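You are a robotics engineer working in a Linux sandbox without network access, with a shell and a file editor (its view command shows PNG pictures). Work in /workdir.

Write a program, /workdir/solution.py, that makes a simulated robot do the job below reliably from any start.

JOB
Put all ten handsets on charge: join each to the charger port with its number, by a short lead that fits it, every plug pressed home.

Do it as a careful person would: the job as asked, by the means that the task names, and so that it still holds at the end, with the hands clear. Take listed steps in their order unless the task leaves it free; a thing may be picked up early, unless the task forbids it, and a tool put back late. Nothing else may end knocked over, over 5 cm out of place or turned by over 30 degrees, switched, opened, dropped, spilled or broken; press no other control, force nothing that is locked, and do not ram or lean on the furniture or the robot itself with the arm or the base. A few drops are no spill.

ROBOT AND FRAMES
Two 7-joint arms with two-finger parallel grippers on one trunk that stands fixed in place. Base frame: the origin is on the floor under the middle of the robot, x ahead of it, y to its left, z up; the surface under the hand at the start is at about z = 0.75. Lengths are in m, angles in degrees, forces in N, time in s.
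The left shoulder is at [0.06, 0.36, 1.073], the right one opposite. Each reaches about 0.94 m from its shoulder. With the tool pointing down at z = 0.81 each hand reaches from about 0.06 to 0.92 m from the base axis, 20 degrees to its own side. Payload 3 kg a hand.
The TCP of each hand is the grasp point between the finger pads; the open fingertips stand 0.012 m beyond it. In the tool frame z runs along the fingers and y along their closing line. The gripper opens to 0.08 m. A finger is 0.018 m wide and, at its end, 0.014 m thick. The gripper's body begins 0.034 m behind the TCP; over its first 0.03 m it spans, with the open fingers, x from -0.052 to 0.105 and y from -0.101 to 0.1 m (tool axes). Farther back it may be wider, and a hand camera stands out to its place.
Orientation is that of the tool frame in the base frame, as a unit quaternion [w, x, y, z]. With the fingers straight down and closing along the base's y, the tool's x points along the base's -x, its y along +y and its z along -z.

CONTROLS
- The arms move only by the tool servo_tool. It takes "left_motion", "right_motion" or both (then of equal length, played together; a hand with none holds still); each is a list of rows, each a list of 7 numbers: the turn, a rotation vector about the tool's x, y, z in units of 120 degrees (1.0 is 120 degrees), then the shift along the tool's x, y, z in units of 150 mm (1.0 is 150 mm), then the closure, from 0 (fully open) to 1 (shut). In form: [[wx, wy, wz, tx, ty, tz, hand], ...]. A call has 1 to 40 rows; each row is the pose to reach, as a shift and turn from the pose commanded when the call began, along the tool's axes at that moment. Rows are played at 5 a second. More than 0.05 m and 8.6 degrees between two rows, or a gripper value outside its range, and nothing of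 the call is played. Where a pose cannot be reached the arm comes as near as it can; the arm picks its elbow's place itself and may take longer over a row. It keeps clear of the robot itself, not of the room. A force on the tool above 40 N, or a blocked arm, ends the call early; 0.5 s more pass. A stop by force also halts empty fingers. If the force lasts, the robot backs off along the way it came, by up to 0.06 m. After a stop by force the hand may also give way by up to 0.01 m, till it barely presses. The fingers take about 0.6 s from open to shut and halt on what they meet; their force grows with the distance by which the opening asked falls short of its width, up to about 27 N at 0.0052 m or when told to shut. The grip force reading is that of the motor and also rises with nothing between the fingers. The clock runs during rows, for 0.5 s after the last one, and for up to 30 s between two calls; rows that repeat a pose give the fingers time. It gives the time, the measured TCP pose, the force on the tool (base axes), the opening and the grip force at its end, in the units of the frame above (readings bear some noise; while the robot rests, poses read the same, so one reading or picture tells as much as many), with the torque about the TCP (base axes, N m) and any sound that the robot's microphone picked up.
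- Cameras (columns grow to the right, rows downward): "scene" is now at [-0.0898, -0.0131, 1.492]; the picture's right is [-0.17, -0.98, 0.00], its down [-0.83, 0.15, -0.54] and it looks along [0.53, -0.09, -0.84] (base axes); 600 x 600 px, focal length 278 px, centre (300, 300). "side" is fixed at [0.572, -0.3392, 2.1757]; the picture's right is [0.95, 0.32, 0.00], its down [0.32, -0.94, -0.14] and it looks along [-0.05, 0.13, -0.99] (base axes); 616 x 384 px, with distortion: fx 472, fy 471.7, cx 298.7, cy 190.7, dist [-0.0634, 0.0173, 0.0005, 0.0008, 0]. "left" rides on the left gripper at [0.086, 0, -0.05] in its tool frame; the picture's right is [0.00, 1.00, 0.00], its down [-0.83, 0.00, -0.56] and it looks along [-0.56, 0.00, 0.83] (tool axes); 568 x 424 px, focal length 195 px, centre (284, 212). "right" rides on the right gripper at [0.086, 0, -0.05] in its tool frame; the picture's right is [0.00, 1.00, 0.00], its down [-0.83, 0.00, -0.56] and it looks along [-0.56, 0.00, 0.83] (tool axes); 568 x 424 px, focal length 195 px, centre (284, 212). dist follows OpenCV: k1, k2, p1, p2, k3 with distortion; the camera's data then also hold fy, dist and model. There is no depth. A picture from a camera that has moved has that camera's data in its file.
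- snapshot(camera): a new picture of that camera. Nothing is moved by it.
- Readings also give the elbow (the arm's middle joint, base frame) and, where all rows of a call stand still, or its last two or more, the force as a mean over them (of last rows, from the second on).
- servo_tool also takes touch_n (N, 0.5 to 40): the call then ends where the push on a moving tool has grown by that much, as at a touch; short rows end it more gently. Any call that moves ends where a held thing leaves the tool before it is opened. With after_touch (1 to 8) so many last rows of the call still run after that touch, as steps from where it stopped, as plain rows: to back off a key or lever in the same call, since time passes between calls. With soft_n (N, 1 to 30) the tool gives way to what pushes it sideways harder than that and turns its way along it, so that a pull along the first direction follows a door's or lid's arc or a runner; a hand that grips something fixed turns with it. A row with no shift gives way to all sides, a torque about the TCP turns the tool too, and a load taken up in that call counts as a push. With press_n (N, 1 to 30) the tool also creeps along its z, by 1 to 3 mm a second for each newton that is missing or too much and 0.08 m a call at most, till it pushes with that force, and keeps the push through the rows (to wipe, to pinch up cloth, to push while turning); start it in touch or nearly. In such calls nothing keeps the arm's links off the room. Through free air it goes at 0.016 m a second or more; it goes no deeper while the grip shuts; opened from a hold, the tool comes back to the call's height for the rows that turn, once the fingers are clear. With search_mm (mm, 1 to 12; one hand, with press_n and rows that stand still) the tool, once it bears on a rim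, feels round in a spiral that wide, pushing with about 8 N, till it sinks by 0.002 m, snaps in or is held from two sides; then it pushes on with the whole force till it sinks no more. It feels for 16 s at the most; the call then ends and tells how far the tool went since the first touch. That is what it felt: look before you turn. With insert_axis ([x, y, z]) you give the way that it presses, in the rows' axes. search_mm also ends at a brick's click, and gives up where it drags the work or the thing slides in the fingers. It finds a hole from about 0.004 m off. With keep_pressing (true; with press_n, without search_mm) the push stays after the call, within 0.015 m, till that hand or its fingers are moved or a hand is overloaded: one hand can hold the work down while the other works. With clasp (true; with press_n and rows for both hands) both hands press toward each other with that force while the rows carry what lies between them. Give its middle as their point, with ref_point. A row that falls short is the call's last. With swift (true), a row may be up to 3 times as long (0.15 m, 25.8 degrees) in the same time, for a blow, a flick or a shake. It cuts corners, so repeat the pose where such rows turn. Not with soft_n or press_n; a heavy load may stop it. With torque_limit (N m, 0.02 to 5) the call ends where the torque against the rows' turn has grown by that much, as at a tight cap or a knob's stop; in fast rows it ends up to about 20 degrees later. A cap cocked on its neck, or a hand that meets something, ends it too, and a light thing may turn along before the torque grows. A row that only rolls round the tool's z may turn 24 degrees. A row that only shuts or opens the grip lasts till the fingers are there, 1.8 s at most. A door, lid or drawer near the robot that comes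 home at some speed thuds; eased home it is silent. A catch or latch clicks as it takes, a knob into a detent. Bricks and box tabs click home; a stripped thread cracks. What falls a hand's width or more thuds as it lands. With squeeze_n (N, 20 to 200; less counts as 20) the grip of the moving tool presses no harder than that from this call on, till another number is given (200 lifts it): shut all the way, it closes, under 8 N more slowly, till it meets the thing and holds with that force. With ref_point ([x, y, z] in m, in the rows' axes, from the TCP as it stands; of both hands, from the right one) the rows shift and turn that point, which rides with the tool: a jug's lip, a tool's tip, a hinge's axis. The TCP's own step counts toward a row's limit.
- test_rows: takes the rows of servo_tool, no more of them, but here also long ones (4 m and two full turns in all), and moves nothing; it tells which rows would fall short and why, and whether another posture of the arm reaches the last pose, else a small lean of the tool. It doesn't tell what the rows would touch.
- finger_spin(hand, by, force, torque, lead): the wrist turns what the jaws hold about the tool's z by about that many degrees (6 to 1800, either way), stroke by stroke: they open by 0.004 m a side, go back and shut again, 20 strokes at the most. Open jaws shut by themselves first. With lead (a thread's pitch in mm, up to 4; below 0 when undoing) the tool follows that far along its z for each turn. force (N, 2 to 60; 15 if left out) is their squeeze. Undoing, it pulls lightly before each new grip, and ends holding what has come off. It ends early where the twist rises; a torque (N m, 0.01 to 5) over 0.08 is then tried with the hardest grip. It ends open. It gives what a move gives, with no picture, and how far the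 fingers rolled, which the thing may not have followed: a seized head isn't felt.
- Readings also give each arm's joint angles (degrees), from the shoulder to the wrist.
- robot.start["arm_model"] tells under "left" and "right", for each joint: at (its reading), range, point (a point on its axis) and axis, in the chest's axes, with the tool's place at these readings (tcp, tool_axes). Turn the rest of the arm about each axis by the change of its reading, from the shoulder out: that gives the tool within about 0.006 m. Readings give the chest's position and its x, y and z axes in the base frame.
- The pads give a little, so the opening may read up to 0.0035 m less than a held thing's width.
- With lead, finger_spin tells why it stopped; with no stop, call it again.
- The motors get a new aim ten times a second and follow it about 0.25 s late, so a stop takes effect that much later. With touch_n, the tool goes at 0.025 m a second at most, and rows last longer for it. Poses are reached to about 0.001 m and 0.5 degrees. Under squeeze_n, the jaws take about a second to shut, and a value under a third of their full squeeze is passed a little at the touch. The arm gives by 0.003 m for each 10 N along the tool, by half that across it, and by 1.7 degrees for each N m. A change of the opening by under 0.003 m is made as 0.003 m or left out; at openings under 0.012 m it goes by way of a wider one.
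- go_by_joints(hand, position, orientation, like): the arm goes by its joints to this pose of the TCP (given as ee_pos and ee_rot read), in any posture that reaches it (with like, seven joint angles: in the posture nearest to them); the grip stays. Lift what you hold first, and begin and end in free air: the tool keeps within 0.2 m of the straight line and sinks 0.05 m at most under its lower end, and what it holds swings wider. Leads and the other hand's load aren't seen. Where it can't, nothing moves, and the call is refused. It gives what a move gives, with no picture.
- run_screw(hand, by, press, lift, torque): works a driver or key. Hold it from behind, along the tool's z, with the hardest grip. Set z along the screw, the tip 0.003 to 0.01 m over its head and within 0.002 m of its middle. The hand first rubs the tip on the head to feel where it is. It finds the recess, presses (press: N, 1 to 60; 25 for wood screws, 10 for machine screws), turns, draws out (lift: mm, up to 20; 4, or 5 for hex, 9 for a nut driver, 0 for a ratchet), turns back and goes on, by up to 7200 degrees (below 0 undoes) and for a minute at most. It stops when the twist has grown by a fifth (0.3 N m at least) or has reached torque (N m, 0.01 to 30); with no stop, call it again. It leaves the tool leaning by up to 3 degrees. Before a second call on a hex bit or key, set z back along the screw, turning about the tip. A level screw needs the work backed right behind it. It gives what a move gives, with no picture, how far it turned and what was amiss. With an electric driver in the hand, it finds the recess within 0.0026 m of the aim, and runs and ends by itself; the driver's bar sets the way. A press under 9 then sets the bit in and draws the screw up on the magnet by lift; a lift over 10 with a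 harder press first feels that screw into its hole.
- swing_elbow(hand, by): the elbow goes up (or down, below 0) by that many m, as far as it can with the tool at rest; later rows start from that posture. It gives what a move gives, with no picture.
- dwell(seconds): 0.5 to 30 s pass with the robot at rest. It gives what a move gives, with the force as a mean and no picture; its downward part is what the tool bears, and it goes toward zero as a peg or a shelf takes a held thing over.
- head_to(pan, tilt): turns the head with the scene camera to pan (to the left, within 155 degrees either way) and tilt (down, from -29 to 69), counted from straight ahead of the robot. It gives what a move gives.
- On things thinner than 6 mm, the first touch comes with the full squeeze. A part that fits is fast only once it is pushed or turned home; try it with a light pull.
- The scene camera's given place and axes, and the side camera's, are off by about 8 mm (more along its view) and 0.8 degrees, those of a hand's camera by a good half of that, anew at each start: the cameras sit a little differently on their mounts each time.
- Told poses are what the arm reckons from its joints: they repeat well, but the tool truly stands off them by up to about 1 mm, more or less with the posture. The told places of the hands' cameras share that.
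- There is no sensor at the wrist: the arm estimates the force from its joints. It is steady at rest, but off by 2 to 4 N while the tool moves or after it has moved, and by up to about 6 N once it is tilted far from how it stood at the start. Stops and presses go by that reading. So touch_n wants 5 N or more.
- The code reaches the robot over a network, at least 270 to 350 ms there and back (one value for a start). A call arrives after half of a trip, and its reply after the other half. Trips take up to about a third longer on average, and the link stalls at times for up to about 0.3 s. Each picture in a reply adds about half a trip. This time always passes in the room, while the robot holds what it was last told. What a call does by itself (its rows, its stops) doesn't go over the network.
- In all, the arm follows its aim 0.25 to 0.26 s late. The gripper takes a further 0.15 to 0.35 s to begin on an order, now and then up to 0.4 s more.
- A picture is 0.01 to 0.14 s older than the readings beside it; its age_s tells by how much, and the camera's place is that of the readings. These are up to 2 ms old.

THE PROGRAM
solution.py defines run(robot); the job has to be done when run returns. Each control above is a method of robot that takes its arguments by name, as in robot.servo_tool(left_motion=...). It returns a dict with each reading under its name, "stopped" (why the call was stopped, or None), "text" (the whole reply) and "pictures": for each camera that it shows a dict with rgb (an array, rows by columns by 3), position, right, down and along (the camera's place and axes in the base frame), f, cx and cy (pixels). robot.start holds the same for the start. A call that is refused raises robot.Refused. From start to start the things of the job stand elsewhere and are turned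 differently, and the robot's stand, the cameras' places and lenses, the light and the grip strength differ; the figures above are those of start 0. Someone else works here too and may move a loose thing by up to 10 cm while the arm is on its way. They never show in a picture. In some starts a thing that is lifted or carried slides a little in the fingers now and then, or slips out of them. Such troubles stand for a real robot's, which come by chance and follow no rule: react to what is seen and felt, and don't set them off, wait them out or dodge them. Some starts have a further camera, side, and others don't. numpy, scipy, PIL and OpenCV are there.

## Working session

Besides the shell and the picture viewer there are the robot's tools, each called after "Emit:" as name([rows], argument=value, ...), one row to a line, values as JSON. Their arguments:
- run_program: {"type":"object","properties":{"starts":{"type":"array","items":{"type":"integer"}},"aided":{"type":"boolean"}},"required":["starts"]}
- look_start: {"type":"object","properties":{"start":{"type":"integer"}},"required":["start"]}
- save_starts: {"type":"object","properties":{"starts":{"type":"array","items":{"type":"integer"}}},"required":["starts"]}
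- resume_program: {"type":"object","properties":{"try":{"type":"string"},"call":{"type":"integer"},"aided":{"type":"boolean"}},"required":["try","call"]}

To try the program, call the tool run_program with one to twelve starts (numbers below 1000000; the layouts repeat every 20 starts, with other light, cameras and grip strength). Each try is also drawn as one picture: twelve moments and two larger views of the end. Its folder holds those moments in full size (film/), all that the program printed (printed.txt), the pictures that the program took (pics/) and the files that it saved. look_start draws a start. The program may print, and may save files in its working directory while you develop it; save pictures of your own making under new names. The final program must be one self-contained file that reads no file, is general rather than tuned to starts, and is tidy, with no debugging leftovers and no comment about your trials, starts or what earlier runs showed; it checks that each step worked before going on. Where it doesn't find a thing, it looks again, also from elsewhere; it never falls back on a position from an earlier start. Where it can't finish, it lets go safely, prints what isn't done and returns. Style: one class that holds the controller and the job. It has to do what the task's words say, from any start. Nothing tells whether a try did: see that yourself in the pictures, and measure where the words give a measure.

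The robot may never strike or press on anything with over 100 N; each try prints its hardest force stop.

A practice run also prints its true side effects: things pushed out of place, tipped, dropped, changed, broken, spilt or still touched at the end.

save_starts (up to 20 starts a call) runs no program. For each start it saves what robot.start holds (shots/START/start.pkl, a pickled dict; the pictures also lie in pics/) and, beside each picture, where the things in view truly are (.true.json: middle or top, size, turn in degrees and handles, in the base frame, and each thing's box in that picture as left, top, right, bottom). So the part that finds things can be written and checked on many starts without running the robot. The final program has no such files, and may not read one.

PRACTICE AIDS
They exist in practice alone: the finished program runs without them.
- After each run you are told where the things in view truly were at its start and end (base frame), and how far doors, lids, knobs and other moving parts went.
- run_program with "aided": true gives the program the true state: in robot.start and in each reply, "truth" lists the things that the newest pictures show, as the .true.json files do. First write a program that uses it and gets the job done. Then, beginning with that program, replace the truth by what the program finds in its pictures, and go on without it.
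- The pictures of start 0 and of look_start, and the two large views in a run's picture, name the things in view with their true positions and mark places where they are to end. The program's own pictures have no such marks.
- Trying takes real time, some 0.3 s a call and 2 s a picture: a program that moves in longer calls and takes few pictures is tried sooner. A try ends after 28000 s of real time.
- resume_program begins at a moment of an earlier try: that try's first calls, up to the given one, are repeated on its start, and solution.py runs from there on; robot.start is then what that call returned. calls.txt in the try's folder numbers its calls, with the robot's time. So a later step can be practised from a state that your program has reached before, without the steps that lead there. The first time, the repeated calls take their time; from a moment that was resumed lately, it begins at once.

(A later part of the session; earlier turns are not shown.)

```bash
cd /workdir; ls; ls runs | tail -12; wc -l src/*.py; cat dev/lg.sh; cat dev/j5.py; cat dev/dbg.py
```

```text
__pycache__
dev
pics
runs
shots
solution.py
src
start0
tmp
026_start7
027_start11
027_start13
027_start17
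027_start6
028_start17
029_start1
029_start12
029_start19
029_start3
029_start4
029_start9
  208 src/a_head.py
  285 src/b_vision.py
   69 src/c_kin.py
  254 src/d_ctl.py
  635 src/e_job.py
    4 src/z_run.py
 1455 total
#!/bin/bash
# short log: dev/lg.sh rundir  (events only)
python3 - "$@" <<'P'
import sys,re
n=0;w=int(sys.argv[2]) if len(sys.argv)>2 else 130;out=[]
for l in open(f'/workdir/runs/{sys.argv[1]}/log.txt'):
    l=l0=l.rstrip()
    if l.startswith('#'):
        n=int(l.split()[0][1:])
        if 'press=' in l:
            m=re.search(r'p=\[[^,]*, [^,]*, ([^\]]*)\]',l); d=re.search(r' : (\[.*?\])',l); out[-1]+=' [%s%.1f%s%s]'%('' if 'searc' in l else 'R',float(m.group(1))*1000,' %.0f,%.0f,%.0f'%tuple(1000*v for v in eval(d.group(1))) if d and 'snap' not in l else '','+' if 'snap' in l else '')
        elif 'STOP' in l or 'heard' in l: out.append('   #%d %s'%(n,re.sub(r' q=\[[^\]]*\]','',l.split('|',1)[-1])[:w]))
        continue
    l=re.sub(r'(\d\.\d\d\d)\d',r'\1',l); l=re.sub(r'[\[\]<>]|(?<=\D)0(?=\.)','',l[3:]).join([l[:3],'']) if 0 else l; l=(lambda x:x)(l.replace(' [None None]','').replace(' 1.090]','').replace(' 0.900]',''))
    if re.match(r'>+ (plug_in_wide|fetch|pick|lay_anew|lay_out|set_down|restage|drag)|!',l):
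        l=re.sub(r'^>+ ','',l).replace('plug_in_','').replace('SETBACK in ','')
        out.append('%d %s'%(n,l[:w]))
    elif re.match(r'<+ (pick|hand_over)',l): out[-1]+=' w'+(re.findall(r' w ([\d.]+)',l0)+['...--'])[0][3:]
print('\n'.join(out))
P

STATE = None
def verdict(j):
    """truth of standing plugs seen in the newest pictures"""
    T = [t for t in j.truth if 'plug' in t['name'] and t['centre'][2] > 0.775]
    out = []
    for t in sorted(T, key=lambda t: (-round(j.local(np.array(t['centre']))[1] / PITCH - .5), t['centre'][2])):
        u, v, z = j.local(np.array(t['centre']))
        out.append('%d%s:%d/%s' % (round(5.5 - v / PITCH), t['name'][0], round(z * 1000), t.get('tilt')))
    return ' '.join(out)
import builtins
def quiet(*a, **k):
    if not (a and str(a[0]).startswith('handset')): builtins.print(*a, **k)
def run(robot):
    j = Dbg(robot)
    globals()['print'] = quiet
    try:
        if STATE:
            import base64, zlib
            vars(j).update(pickle.loads(zlib.decompress(base64.b64decode(STATE))))
        else:
            j.survey()
            j.log(j.origin, j.yaw, j.mount, [(s.colour, j.local(s.socket)) for s in j.slots])
        fails = 0
        for slot in j.order():
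            if slot.ends_in == 2: continue
            j.limit = j.state['t'] + 750
            j.connect(slot)
            j.peek('right'); j.log('< VERDICT', verdict(j))
            fails += slot.ends_in < 2
            if fails > 1 or j.state["t"] > 2700: break
        for hand in HANDS: j.park(hand)
        j.peek('scene'); j.log('< VERDICT', verdict(j))
        j.log('END')
        print([s.ends_in for s in j.slots], round(j.state['t']))
    except Exception:
        j.limit = 1e9
        traceback.print_exc(limit=-2)
        j.peek('left', 'right', 'scene')


import pickle, time, functools, traceback
def brief(a):
    if isinstance(a, Thing):
        if hasattr(a, 'score'): return '<%s %s%s %.2f (%.4f,%.4f) %d c%d>' % (a.colour[0], a.kind, ' edge' * a.on_edge, a.score, *a.face[:2], a.yaw, len(a.cable))
        if hasattr(a, 'number'): return '<slot %d>' % a.number
        if hasattr(a, 'along'): return '<held %s face %s w %.4f>' % (a.kind, np.round(a.face, 4), a.width)
        return '<>'
    if isinstance(a, (list, tuple)): return '[' + ' '.join(map(brief, a)) + ']'
    if isinstance(a, np.ndarray):
        if a.shape == (3, 3): return 'R(yaw %d z %s)' % (np.degrees(np.arctan2(a[1, 0], a[0, 0])), np.round(a[:, 2], 2))
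        return str(np.round(a, 4))
    if isinstance(a, float): return '%.3f' % a
    return '' if callable(a) else str(a)
class Dbg(ChargingJob):
    TRACED = 'survey scan look_closely pick fetch take_lead choose_plug hand_over press_home plug_in_wide find_free_end plug_in_small recover lay_anew lay_out seat_wide set_down inspect'.split()
    def __init__(s, robot):
        s.logf = open('log.txt', 'w'); s.n = 0; s.t0 = time.time(); s.stack = []; s.truth = []
        super().__init__(robot)
        for name in s.TRACED:
            if hasattr(s, name): setattr(s, name, s.traced(name, getattr(s, name)))
    def traced(s, name, f):
        def g(*a, **k):
            if name in ('plug_in_wide', 'plug_in_small', 'seat_wide', 'press_home'): s.save()
            s.log('>' * (len(s.stack) + 1), name, brief(a)); s.stack.append(name)
            try: r = f(*a, **k)
            except Setback as e:
                if not hasattr(e, 'seen'): e.seen = 1; s.log('!!! SETBACK in', name, e)
                raise
            finally: s.stack.pop()
            if r is not None and r is not True or name in ('pick', 'hand_over'): s.log('<' * (len(s.stack) + 1), name, brief(r), brief(list(s.held.values())))
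            return r
        return g
    def save(s):
        light = lambda p: Thing(**{**vars(p), 'plan': None})
        d = {k: getattr(s, k) for k in ('opening', 'held', 'mount', 'origin', 'yaw', 'slots')}
        d['loose'] = {z: [light(p) for p in P] for z, P in s.loose.items()}; d['arms'] = s.arms
        pickle.dump(d, open('s%04d.pkl' % s.n, 'wb'))
    def log(s, *a):
        with np.printoptions(precision=4, suppress=True, linewidth=200):
            print(*a, file=s.logf, flush=True)
    limit = 1e9
    def call(s, control, **kw):
        if s.state['t'] > s.limit: raise RuntimeError('too long')
        r = super().call(control, **kw); s.n += 1
        hs = [h for h in HANDS if h + '_motion' in kw or kw.get('hand') == h]
        txt = r.get('text', '')
        extra = [l.replace('tool went since the first touch','') for l in txt.split('\n') if 'heard' in l or 'first touch' in l or 'search' in l or 'short' in l[:60] or 'reach' in l[:80]]
        s.log('#%d t=%.1f r=%d %s' % (s.n, s.state['t'], time.time() - s.t0, control[:5]),
              *['%s=%s' % (k[:5], len(v) if 'motion' in k else v) for k, v in kw.items() if k not in ('position', 'orientation', 'like', 'insert_axis')],
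              *['| p=%s w=%.4f F=%s q=%s' % (s.state[h + '_ee_pos'], s.width(h), s.state[h + '_force'], np.round(s.state[h + '_joint angles']).astype(int).tolist()) for h in hs],
              'STOP ' + r['stopped'].replace('stopped in row','').replace('; the commanded pose is now the measured one','').replace('it sank and bears again, or is held from two sides','sank') if r.get('stopped') else '', *extra)
        if r.get('truth'): s.truth = r['truth']
        return r
    PEEK = False
    def move(s, ways, **k):
        super().move(ways, **k)
        if s.PEEK and any(0.001 < s.width(h) < 0.02 for h in HANDS) and not all(len(w) == 1 and np.allclose(w[0][0], s.pose(h)[0], atol=0.002) and s.opening[h] == 0 and not s.held[h] for h, w in ways.items()) and s.stack[-1] in s.PEEK:
            s.peek('scene', *[h for h in HANDS if s.pose(h)[0][2] < 1.2])
    def press_home(s, hand, hole, yaw):
        s.peek(hand); return super().press_home(hand, hole, yaw)
    def peek(s, *cams):
        for c in cams:
            r = s.call('snapshot', camera=c)
            T = [t for t in r.get('truth') or [] if t['centre'][2] > 0.758 and 'plug' in t['name'] and s.PEEK]
            if T: s.log('    TRUTH', *['%s %s y%s t%s;' % (t['name'][:7], t['centre'], t.get('yaw'), t.get('tilt')) for t in T])
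    def look(s, hand):
        v = super().look(hand)
        pickle.dump(dict(vars(v), rgb=None, clear=int(v.clear[:, 100].sum()), tag=s.stack[-1] if s.stack else '', mount=s.mount[hand], origin=s.origin, yaw=s.yaw, truth=s.truth), open('v%04d.pkl' % s.n, 'wb'))
        return v
```

```bash
cd /workdir; cat src/a_head.py src/d_ctl.py
```

```text
"""Put ten handsets on charge, each joined to the charger port with its number.

A lead is fetched to the clear strip in front of the charger. Each of its plugs is then picked up by one
hand, passed to the other so that it points along the fingers, and pressed home. Lengths are in m.
"""
import re
from contextlib import suppress
from itertools import takewhile
from types import SimpleNamespace as Thing

import cv2
import numpy as np
from scipy.optimize import least_squares
from scipy.spatial.transform import Rotation

HANDS = ('left', 'right')
OTHER = {'left': 'right', 'right': 'left'}
SIDE = {'left': 1, 'right': -1}
X, Y, Z = np.eye(3)

TABLE = 0.75                    # height of the table top
COUNT, PITCH = 10, 0.038        # ports and rack slots, both numbered from the left
PORT_Z = 0.779                  # height of the charger's top
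SOCKET_BACK = 0.077             # the handsets' sockets lie this far behind the ports
SOCKET_Z = {'white': 0.902, 'black': 0.874}     # by the colour of the lead that fits
HOLES = {'wide': (0.0125, 0.005), 'white': (0.009, 0.004), 'black': (0.0036, 0.0036)}     # along x and y

# Plugs: length, width and thickness of the body, then of the metal tip.
PLUGS = {'wide': (0.024, 0.016, 0.008, 0.009, 0.012, 0.0045),
         'white': (0.021, 0.012, 0.0065, 0.007, 0.0083, 0.0025),
         'black': (0.024, 0.011, 0.008, 0.009, 0.003, 0.003)}

SLIPS = (0, 8, -8)              # degrees by which a plug may have slipped round between the pads
TIP_LEVER = 0.028               # from the pads' middle to the tip of a plug that points along the fingers

COLOURS = ('white', 'black')
CABLE_STEP = 0.005

# The bench as seen from the middle of the row of ports (x back, y left, z from the floor), and boxes on it.
FRONT, BACK, RIGHT, LEFT = -0.191, 0.268, -0.505, 0.48
STATION = np.array([[[-0.028, -0.216, 0], [0.022, 0.216, PORT_Z]],          # charger
                    [[0.025, -0.211, 0], [0.13, 0.211, 0.757]],             # rack's foot
                    [[0.03, -0.195, 0], [0.13, 0.195, 0.812]],              # rack
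                    [[0.04, -0.18, 0], [0.114, 0.18, 0.904]]])              # handsets
WALLS = np.array([[[BACK, -2, 0], [2, 2, 3]], [[-2, -2, 0], [2, RIGHT, 3]], [[FRONT, LEFT + 0.04, 0], [2, 2, 0.95]]])
STANDING_PLUGS = np.array([[[-0.01, -0.178, 0], [0.01, 0.178, 0.815]], [[0.068, -0.178, 0], [0.086, 0.178, 0.935]]])
# Zones of the bench: the hand that looks, its camera's place and lean, and two corners.
ZONES = {'left back': ('left', (0.075, 0.29, 1.0), 0, (0.02, 0.05), (BACK, LEFT)),
         'left front': ('left', (-0.06, 0.29, 1.01), -20, (FRONT, 0.1), (0.09, LEFT)),
         'right back': ('right', (0.075, -0.29, 1.0), 0, (0.02, RIGHT), (BACK, -0.05)),
         'right front': ('right', (-0.06, -0.29, 1.01), -20, (FRONT, RIGHT), (0.09, -0.1)),
         'front': ('right', (-0.1, 0.1, 1.02), -20, (FRONT, -0.15), (-0.02, 0.36))}
# Where there is room to take a plug however it points: on both sides of the station, and before it.
ROOMY = np.array([[[0.03, -0.37, 0], [0.1, -0.29, 1]], [[-0.1, 0.29, 0], [0.1, 0.35, 1]],
                  [[-0.125, -0.06, 0], [-0.1, 0.2, 1]]])
CORD = -0.228                   # the charger's own cord runs back along this line
STRIP = -0.115                  # the middle of the clear strip before the charger
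HIGH = 1.06                     # an empty hand passes over everything at this height
CARRY = 1.09                    # a lead hangs clear of the table from this height

OPEN, PINCH = 0.08, 0.032
PORT_LEAN = 20                  # over a port, the wrist leans away from the rack by so many degrees
GRIP_AHEAD = 0.002              # a plug is picked up with the pads' middle this far ahead of its body
HAND_BOXES = np.array([[[-0.03, -0.102, -0.092], [0.03, 0.102, -0.034]],    # body, in the tool frame
                       [[-0.052, -0.03, -0.09], [-0.03, 0.03, -0.045]],     # its back
                       [[0.03, -0.02, -0.085], [0.11, 0.02, -0.04]],        # camera
                       [[-0.05, -0.05, -0.33], [0.05, 0.05, -0.092]]])      # wrist
CAMERA_AT = np.array([0.086, 0.0, -0.05])       # a hand's camera, in its tool frame
MOUNT_SPREAD = np.array([0.005, 0.005, 0.008, 0.008, 0.008, 0.008])     # how far it may be off, in m and radians
PADS_AT = np.array([[-0.0046, -0.0476, 0.0048], [-0.0046, 0.0476, 0.0048]])     # the open fingers' dark pads


# ---------------------------------------------------------------- geometry

def unit(v):
    v = np.asarray(v, float)
    return v / np.linalg.norm(v)


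def wound(degrees, middle=0):
    """The same angle, within half a turn of middle."""
    return (degrees - middle + 180) % 360 - 180 + middle


def heading(degrees):
    return np.array([np.cos(np.radians(degrees)), np.sin(np.radians(degrees)), 0.0])


def frame(z, x):
    """The tool orientation with the fingers along z and the camera's side toward x."""
    z = unit(z)
    x = unit(np.asarray(x, float) - z * np.dot(x, z))
    return np.column_stack([x, np.cross(z, x), z])


def angle_between(R, S):
    return np.degrees(np.arccos(np.clip((np.trace(R.T @ S) - 1) / 2, -1, 1)))


def grid(*axes):
    return np.stack(np.meshgrid(*axes, indexing='ij'), -1).reshape(-1, len(axes))


def tool(yaw, lean=0.0):
    """Fingers down with the camera's side toward the heading yaw; lean tips the wrist toward that side."""
    side = heading(yaw)
    return frame(-Z * np.cos(np.radians(lean)) - side * np.sin(np.radians(lean)), side)


def camera_pose(eye, yaw, lean):
    R = tool(yaw, lean)
    return np.asarray(eye, float) - R @ CAMERA_AT, R


def pinch_pose(point, yaw, lean):
    """The pose with the fingertips just over the table on both sides of a point."""
    R = tool(yaw, lean)
    p = np.r_[point[:2], 0] - R[:, 2] * 0.008
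    return at_height((p, R), TABLE + 0.0012 - 0.012 * R[2, 2] + 0.009 * abs(R[2, 0]))


def taking_way(pose, held):
    """The way of the hand that takes a plug over from one at this pose. It comes in with its camera's side
    foremost, so that the cable leaves it on that side. A wide plug is taken by its flats."""
    p, R = pose
    along, wide = R[:, 0], held.kind == 'wide'
    crosswise = wide and by_edges('wide', held.width)
    camera, aside = (-np.sign(R[0, 1]) * R[:, 1], 0.045) if crosswise else (R[:, 2], 0.02)
    lean = np.radians(PORT_LEAN * wide)
    S = frame(along * np.cos(lean) - camera * np.sin(lean), camera)
    take = p + R @ held.face - along * PLUGS[held.kind][0] / 2 - S[:, 2] * 0.012
    return [(take - along * 0.09 - camera * aside, S), (take - along * 0.012 - camera * aside, S, 0.025),
            (take - along * 0.012, S, 0.012), (take, S, 0.005)]


def wide_hold(deeper=0.0):
    """How a wide plug sits in the fingers that have taken it over."""
    along = X * np.sin(np.radians(PORT_LEAN)) + Z * np.cos(np.radians(PORT_LEAN))
    return Thing(kind='wide', along=along, face=Z * 0.012 + along * (0.012 - deeper), width=PLUGS['wide'][2])


def upright(held, face, yaw, slip=0):
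    """The pose that holds a plug tip down, with its face at this point and the camera toward yaw, if the plug has
    slipped round between the pads by so many degrees."""
    pads, turn = Z * 0.006, Rotation.from_rotvec(Y * np.radians(slip))
    R = tool(yaw, np.degrees(np.arctan2(held.along[0], held.along[2])) + slip)
    return face - R @ (pads + turn.apply(held.face - pads)), R


def holds(kind, opening):
    """Whether fingers at this opening can be holding the body of a plug of this kind."""
    _, width, thick, *_ = PLUGS[kind]
    return thick - 0.0016 < opening < np.hypot(width, thick) + 0.0004


def by_edges(kind, opening):
    """Whether fingers at this opening hold a plug by its narrow edges rather than by its flats."""
    _, width, thick, *_ = PLUGS[kind]
    return opening > (width + thick) / 2 - 0.0006


def pinch_at(point, yaw, half, side=0, skew=0, lean=0, lift=0):
    """A grip on something of this half width that lies along yaw on the bench. Side 180 has the camera behind;
    with a lift, the fingertips stay over any cables that lie there."""
    askew = np.radians(abs(skew))
    reach = max(half + 0.0045, 0.0052 / np.cos(askew)) + 0.009 * np.tan(askew)
    return Thing(pose=raised(pinch_pose(point, yaw + side + skew, lean), lift), opening=min(2 * reach, OPEN),
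                 side=side, lean=lean, lift=lift, across=heading(yaw + 90), half=half)


def cheapest(options, surcharge):
    """The cost and the rest of that option (cost, ...) which costs least with its surcharge. That is slow to work
    out, so it is asked for only where it can matter."""
    best = np.inf, None
    for cost, *rest in sorted(options, key=lambda option: option[0]):
        if cost >= best[0]:
            break
        best = min(best, (cost + surcharge(*rest), rest), key=lambda option: option[0])
    return best


def turned(pose, point, axis, degrees):
    turn = Rotation.from_rotvec(unit(axis) * np.radians(degrees)).as_matrix()
    return point + turn @ (pose[0] - point), turn @ pose[1]


def raised(pose, by):
    return pose[0] + Z * by, pose[1]


def at_height(pose, z):
    return raised(pose, z - pose[0][2])


def box_points(low, high, spacing=0.02):
    return grid(*[np.linspace(a, b, int((b - a) / spacing) + 2) for a, b in zip(low, high)])


def gap(points, boxes):
    """The least distance from the points to the boxes; below 0 where a point lies inside one."""
    beyond = np.maximum(boxes[:, None, 0] - points, points - boxes[:, None, 1])
    return (np.linalg.norm(np.maximum(beyond, 0), axis=2) + np.minimum(beyond.max(2), 0)).min(initial=1.0)


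def hidden(eye, points, boxes):
    """Which points lie behind one of the boxes, as seen from eye."""
    ends = (boxes[:, :, None] - eye) / (points - eye + 1e-9)
    return (ends.min(1).max(2).clip(0) < ends.max(1).min(2).clip(max=1)).any(0)


class Setback(Exception):
    """A step didn't work; the job may try it again."""


class Refusal(Setback):
    """The robot refused a call, and nothing has moved."""


class ChargingJob:
    """The controller of both arms, and the job that they do."""

    def __init__(self, robot):
        self.robot = robot
        self.state = dict(robot.start)
        chest = np.array(self.state['chest position'])
        self.arms = {hand: arm_chain(self.state['arm_model'][hand], chest, SIDE[hand]) for hand in HANDS}
        self.opening = {hand: OPEN for hand in HANDS}
        self.held = {hand: None for hand in HANDS}
        self.mount = {hand: np.zeros(6) for hand in HANDS}      # each camera's true place, less the told one
        self.origin, self.yaw = np.zeros(3), 0.0                # of the station's frame
        self.slots = []
        self.snaps = 0                                          # how many were heard so far
        self.loose = {}                                         # plugs by the zone that they were last seen in
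        self.changed = set(ZONES)                               # zones that want a new look
        self.tried = []                                         # (plug, pose) of grips that came to nothing

    # ------------------------------------------------------------ controller

    def call(self, control, **arguments):
        try:
            reply = getattr(self.robot, control)(**arguments)
        except self.robot.Refused as refusal:
            raise Refusal(refusal) from refusal
        self.state.update(reply)
        self.snaps += sum('snap' in line for line in reply['text'].splitlines() if line.startswith('heard'))
        return reply

    def pose(self, hand):
        w, x, y, z = self.state[hand + '_ee_rot']
        return np.array(self.state[hand + '_ee_pos'], float), Rotation.from_quat([x, y, z, w]).as_matrix()

    def width(self, hand):
        return self.state[hand + '_gripper_width']

    def row(self, hand, p, R):
        p0, R0 = self.pose(hand)
        spin = np.degrees(Rotation.from_matrix(R0.T @ R).as_rotvec()) / 120
        return [float(v) for v in (*spin, *(R0.T @ (p - p0) / 0.15), 1 - self.opening[hand] / OPEN)]

    def trace(self, hand, way):
        """One pose for each row along straight lines through the poses of way."""
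        poses = [self.pose(hand)]
        for p, R, *slow in way:
            p0, R0 = poses[-1]
            spin = Rotation.from_matrix(R0.T @ R).as_rotvec()
            count = int(max(np.linalg.norm(p - p0) / min([0.047, *slow]), angle_between(R0, R) / 8.3)) + 1
            poses += [(p0 + (p - p0) * i / count, R0 @ Rotation.from_rotvec(spin * i / count).as_matrix())
                      for i in range(1, count + 1)]
        return poses[1:]

    def move(self, ways, strict=True, **guard):
        """Move each hand through its poses (p, R), or (p, R, length of a row) for a slower stretch.
        Unless strict, it will do if the arm comes as near as it can."""
        traces = {hand: self.trace(hand, way) for hand, way in ways.items()}
        length = max(map(len, traces.values()))
        traces = {hand: poses + poses[-1:] * (length - len(poses)) for hand, poses in traces.items()}
        while length:
            count = min(length, 40)
            for hand, poses in traces.items():
                beyond = [angle_between(self.pose(hand)[1], R) > 160 for _, R in poses[:count]]
                count = max(1, beyond.index(True)) if any(beyond) else count
            free = self.play({hand: poses[:count] for hand, poses in traces.items()}, **guard)
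            for hand, poses in traces.items():
                if free and not self.stands_at(hand, poses[count - 1]):
                    self.play({hand: self.trace(hand, [(*poses[count - 1], 0.03)])[:40]}, **guard)
                if not self.stands_at(hand, poses[count - 1]):
                    if strict:
                        raise Setback(f'the {hand} hand fell short of its aim')
                    return
            traces, length = {hand: poses[count:] for hand, poses in traces.items()}, length - count

    def play(self, traces, **guard):
        reply = self.call('servo_tool', **guard, **{hand + '_motion': [self.row(hand, *pose) for pose in poses]
                                                    for hand, poses in traces.items()})
        if reply['stopped'] and 'blocked' not in reply['stopped']:
            raise Setback(reply['stopped'])
        return not reply['stopped']

    def stands_at(self, hand, pose):
        p, R = self.pose(hand)
        return np.linalg.norm(p - pose[0]) < 0.02 and angle_between(R, pose[1]) < 6

    def grip(self, hand, opening):
        self.opening[hand] = opening
        self.move({hand: [self.pose(hand)]})
        return self.width(hand)

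    def within_reach(self, hand, pose):
        """The pose, or the nearest one that the arm can take toward the middle of its reach."""
        outward = (pose[0] - self.arms[hand].points[0]) * [1, 1, 0]
        poses = ((pose[0] + (0.5 * unit(outward) - outward) * share, pose[1]) for share in np.arange(0, 0.7, 0.05))
        return next((near for near in poses if self.strain(hand, near) < 0.6), pose)

    def above(self, hand, pose):
        """The poses that lead up from this one to where the hand is over everything, with room to turn."""
        top = pose if pose[0][2] > HIGH - 0.01 else self.within_reach(hand, at_height(pose, HIGH))
        u, v, z = self.local(top[0])
        poses = [pose, top, (self.place(min(u, BACK - 0.14), max(v, RIGHT + 0.14), z), pose[1])]
        return [pose] + [now for before, now in zip(poses, poses[1:]) if np.linalg.norm(now[0] - before[0]) > 0.01]

    def swing_to(self, hand, pose):
        """Go to a pose through free air by the joints, which also brings the elbow up."""
        found = posture(self.arms[hand], pose)
        x, y, z, w = Rotation.from_matrix(pose[1]).as_quat().tolist()
        try:
            reply = self.call('go_by_joints', hand=hand, position=pose[0].tolist(), orientation=[w, x, y, z],
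                              **({'like': found[0].tolist()} if found else {}))
            if reply['stopped']:
                raise Setback(reply['stopped'])
        except Refusal:
            self.move({hand: route(self.arms[hand], self.pose(hand), [], pose)})

    def park(self, hand):
        pose = np.array([0.36, SIDE[hand] * 0.4, 1.4]), tool(SIDE[hand] * 130)
        if np.linalg.norm(self.pose(hand)[0] - pose[0]) > 0.03:
            self.move({hand: self.above(hand, self.pose(hand))[1:]}, strict=False)
            self.swing_to(hand, pose)

    def elbow_room(self, elbow):
        return gap(self.local(np.array([elbow])), WALLS) - 0.11

    def raise_elbow(self, hand):
        """Long turns of the wrist let the elbow sag aside: toward the wall, or to where it would swing right round
        on the next way down or up."""
        found = posture(self.arms[hand], self.pose(hand))
        if found and found[0][1] < 20:
            cramped = self.elbow_room(self.state[hand + '_elbow']) < min(0.09, self.elbow_room(found[1][3]) - 0.015)
            if cramped or abs(self.state[hand + '_joint angles'][2] - found[0][2]) > 20:
                self.swing_to(hand, self.pose(hand))

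    def travel(self, hand, pose):
        """Bring an empty hand to a pose: up, over everything, and down. A long way goes by the joints, unless
        their arc would meet the back wall."""
        self.park(OTHER[hand])
        rise, descent = self.above(hand, self.pose(hand)), self.above(hand, pose)[::-1]
        across = route(self.arms[hand], rise[-1], [], descent[0])
        ends = self.local(np.array([rise[-1][0], descent[0][0]]))
        swings = len(across) > 8 and (ends[:, 0].min() < 0.03 or np.ptp(ends[:, 1]) < 0.2)
        self.move({hand: rise[1:] + ([] if swings else across)})
        if swings:
            self.swing_to(hand, descent[0])
        self.raise_elbow(hand)
        self.move({hand: descent[1:]})

    def look(self, hand):
        picture = self.call('snapshot', camera=hand)['pictures'][hand]
        told = np.array(picture['position']), np.column_stack([picture['right'], picture['down'], picture['along']])
        view = remounted(Thing(rgb=picture['rgb'], f=picture['f'], c=np.array([picture['cx'], picture['cy']]) - 0.5,
                               told=told, hand=hand, tool=self.pose(hand)), self.mount[hand])
        p, R = view.tool
        fingertips = project(view, p + R @ [0.011, 0, 0.013])[1]
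        view.clear = np.zeros(view.rgb.shape[:2], np.uint8)
        view.clear[2:int(fingertips) - 2, 2:-2] = 1
        return view

    # ------------------------------------------------------------ the station

    def place(self, u, v, z):
        """A point of the station's frame, in the base frame."""
        return self.origin + heading(self.yaw) * u + heading(self.yaw + 90) * v + Z * z

    def local(self, points):
        return (points - self.origin) @ np.column_stack([heading(self.yaw), heading(self.yaw + 90), Z])

    def sight_pads(self):
        """Where each camera sees its own finger pads, held up before the wall."""
        sightings = {}
        for x, z, lean in ((0.36, 1.33, 0), (0.4, 1.4, 20), (0.33, 1.25, -15)):
            hands = [hand for hand in HANDS if hand not in sightings]
            if hands:
                poses = {hand: (np.array([x, SIDE[hand] * 0.36, z]), tool(180, lean)) for hand in hands}
                self.move({hand: route(self.arms[hand], self.pose(hand), [], poses[hand]) for hand in hands})
            for hand in hands:
                view = self.look(hand)
                pixels = find_pads(view.rgb)
                if pixels is not None:
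                    sightings[hand] = view, pixels
        return list(sightings.values())

    def calibrate(self, pads, ports):
        """Fit the cameras' mounts and the station's frame to the sightings of pads and ports."""
        def misses(x):
            mounts = dict(zip(HANDS, x[3:].reshape(2, 6)))
            row = np.c_[placed(x[None, :3], port_row())[0], np.full(COUNT, PORT_Z)]
            parts = [mount / MOUNT_SPREAD for mount in mounts.values()]
            parts += [(project(remounted(view, mounts[view.hand]), view.tool[0] + PADS_AT @ view.tool[1].T) - pixels) / 0.4
                      for view, pixels in pads]
            parts += [(project(remounted(view, mounts[view.hand]), row[indices]) - pixels) / 0.5
                      for view, indices, pixels in ports]
            return np.concatenate([part.ravel() for part in parts])

        x = np.r_[self.origin[:2], self.yaw, self.mount['left'], self.mount['right']]
        x = least_squares(misses, x, loss='soft_l1', x_scale=np.r_[0.01, 0.01, 1, MOUNT_SPREAD, MOUNT_SPREAD]).x
        self.origin, self.yaw, self.mount = np.r_[x[:2], 0], x[2], dict(zip(HANDS, x[3:].reshape(2, 6)))

    def locate_charger(self):
        for eye in ((0.42, -0.12, 1.15), (0.4, -0.03, 1.18), (0.44, -0.22, 1.2)):
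            self.move({'right': route(self.arms['right'], self.pose('right'), [], camera_pose(eye, 180, -20))})
            rough = find_charger(self.look('right'))
            if rough is not None:
                self.origin, self.yaw = np.r_[rough[:2], 0], rough[2]
                return
        raise Setback('the charger was not found')

    def survey(self):
        """Find the station, its ports and the handsets' sockets, and true up the cameras on the way."""
        pads = self.sight_pads()
        self.calibrate(pads, [])
        self.locate_charger()
        views, ports = [], []
        for hand in ('right', 'left'):
            side = SIDE[hand]
            for v, yaw in ((-0.11, 180), (0, 180), (0, 110), (0.12, 180)):
                pose = self.within_reach(hand, camera_pose(self.place(0.03, side * v, 1.025), side * yaw, -15))
                if views and views[-1].hand == hand:
                    self.move({hand: [pose]}, strict=False)
                else:
                    self.travel(hand, pose)
                view = self.look(hand)
                near = [(i, p) for i, p in find_ports(view, np.r_[self.origin[:2], self.yaw]) if abs(p - view.p)[1] < 0.16]
                if len(near) > 3:
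                    ports.append((view, [i for i, _ in near], project(view, [p for _, p in near])))
                views.append(view)
        if len({i for _, indices, _ in ports for i in indices}) < COUNT:
            raise Setback('not all ports were found')
        self.calibrate(pads, ports)
        views = [remounted(view, self.mount[view.hand]) for view in views]
        self.slots = [self.find_slot(views, index, v) for index, (_, v) in enumerate(port_row())]

    def find_slot(self, views, index, v):
        """A port, the socket of the handset with its number, and the colour of the lead that fits that socket."""
        about, options = self.place(SOCKET_BACK, v, 0), []
        for colour in COLOURS:
            holes = [best_hole(hole_plan(view, about - 0.02, about + 0.02, SOCKET_Z[colour], colour), about, 0.005)
                     for view in views if abs(view.p - about)[1] < 0.11]
            holes = [(point, score) for point, score in holes if score > 0.2]
            if holes:
                options.append((sum(score for _, score in holes), colour, np.median([p for p, _ in holes], 0)))
        if not options:
            raise Setback(f'the socket of handset {index + 1} was not found')
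        _, colour, socket = max(options, key=lambda option: option[0])
        return Thing(number=index + 1, v=v, port=self.place(0, v, PORT_Z), socket=socket, colour=colour, ends_in=0)
```

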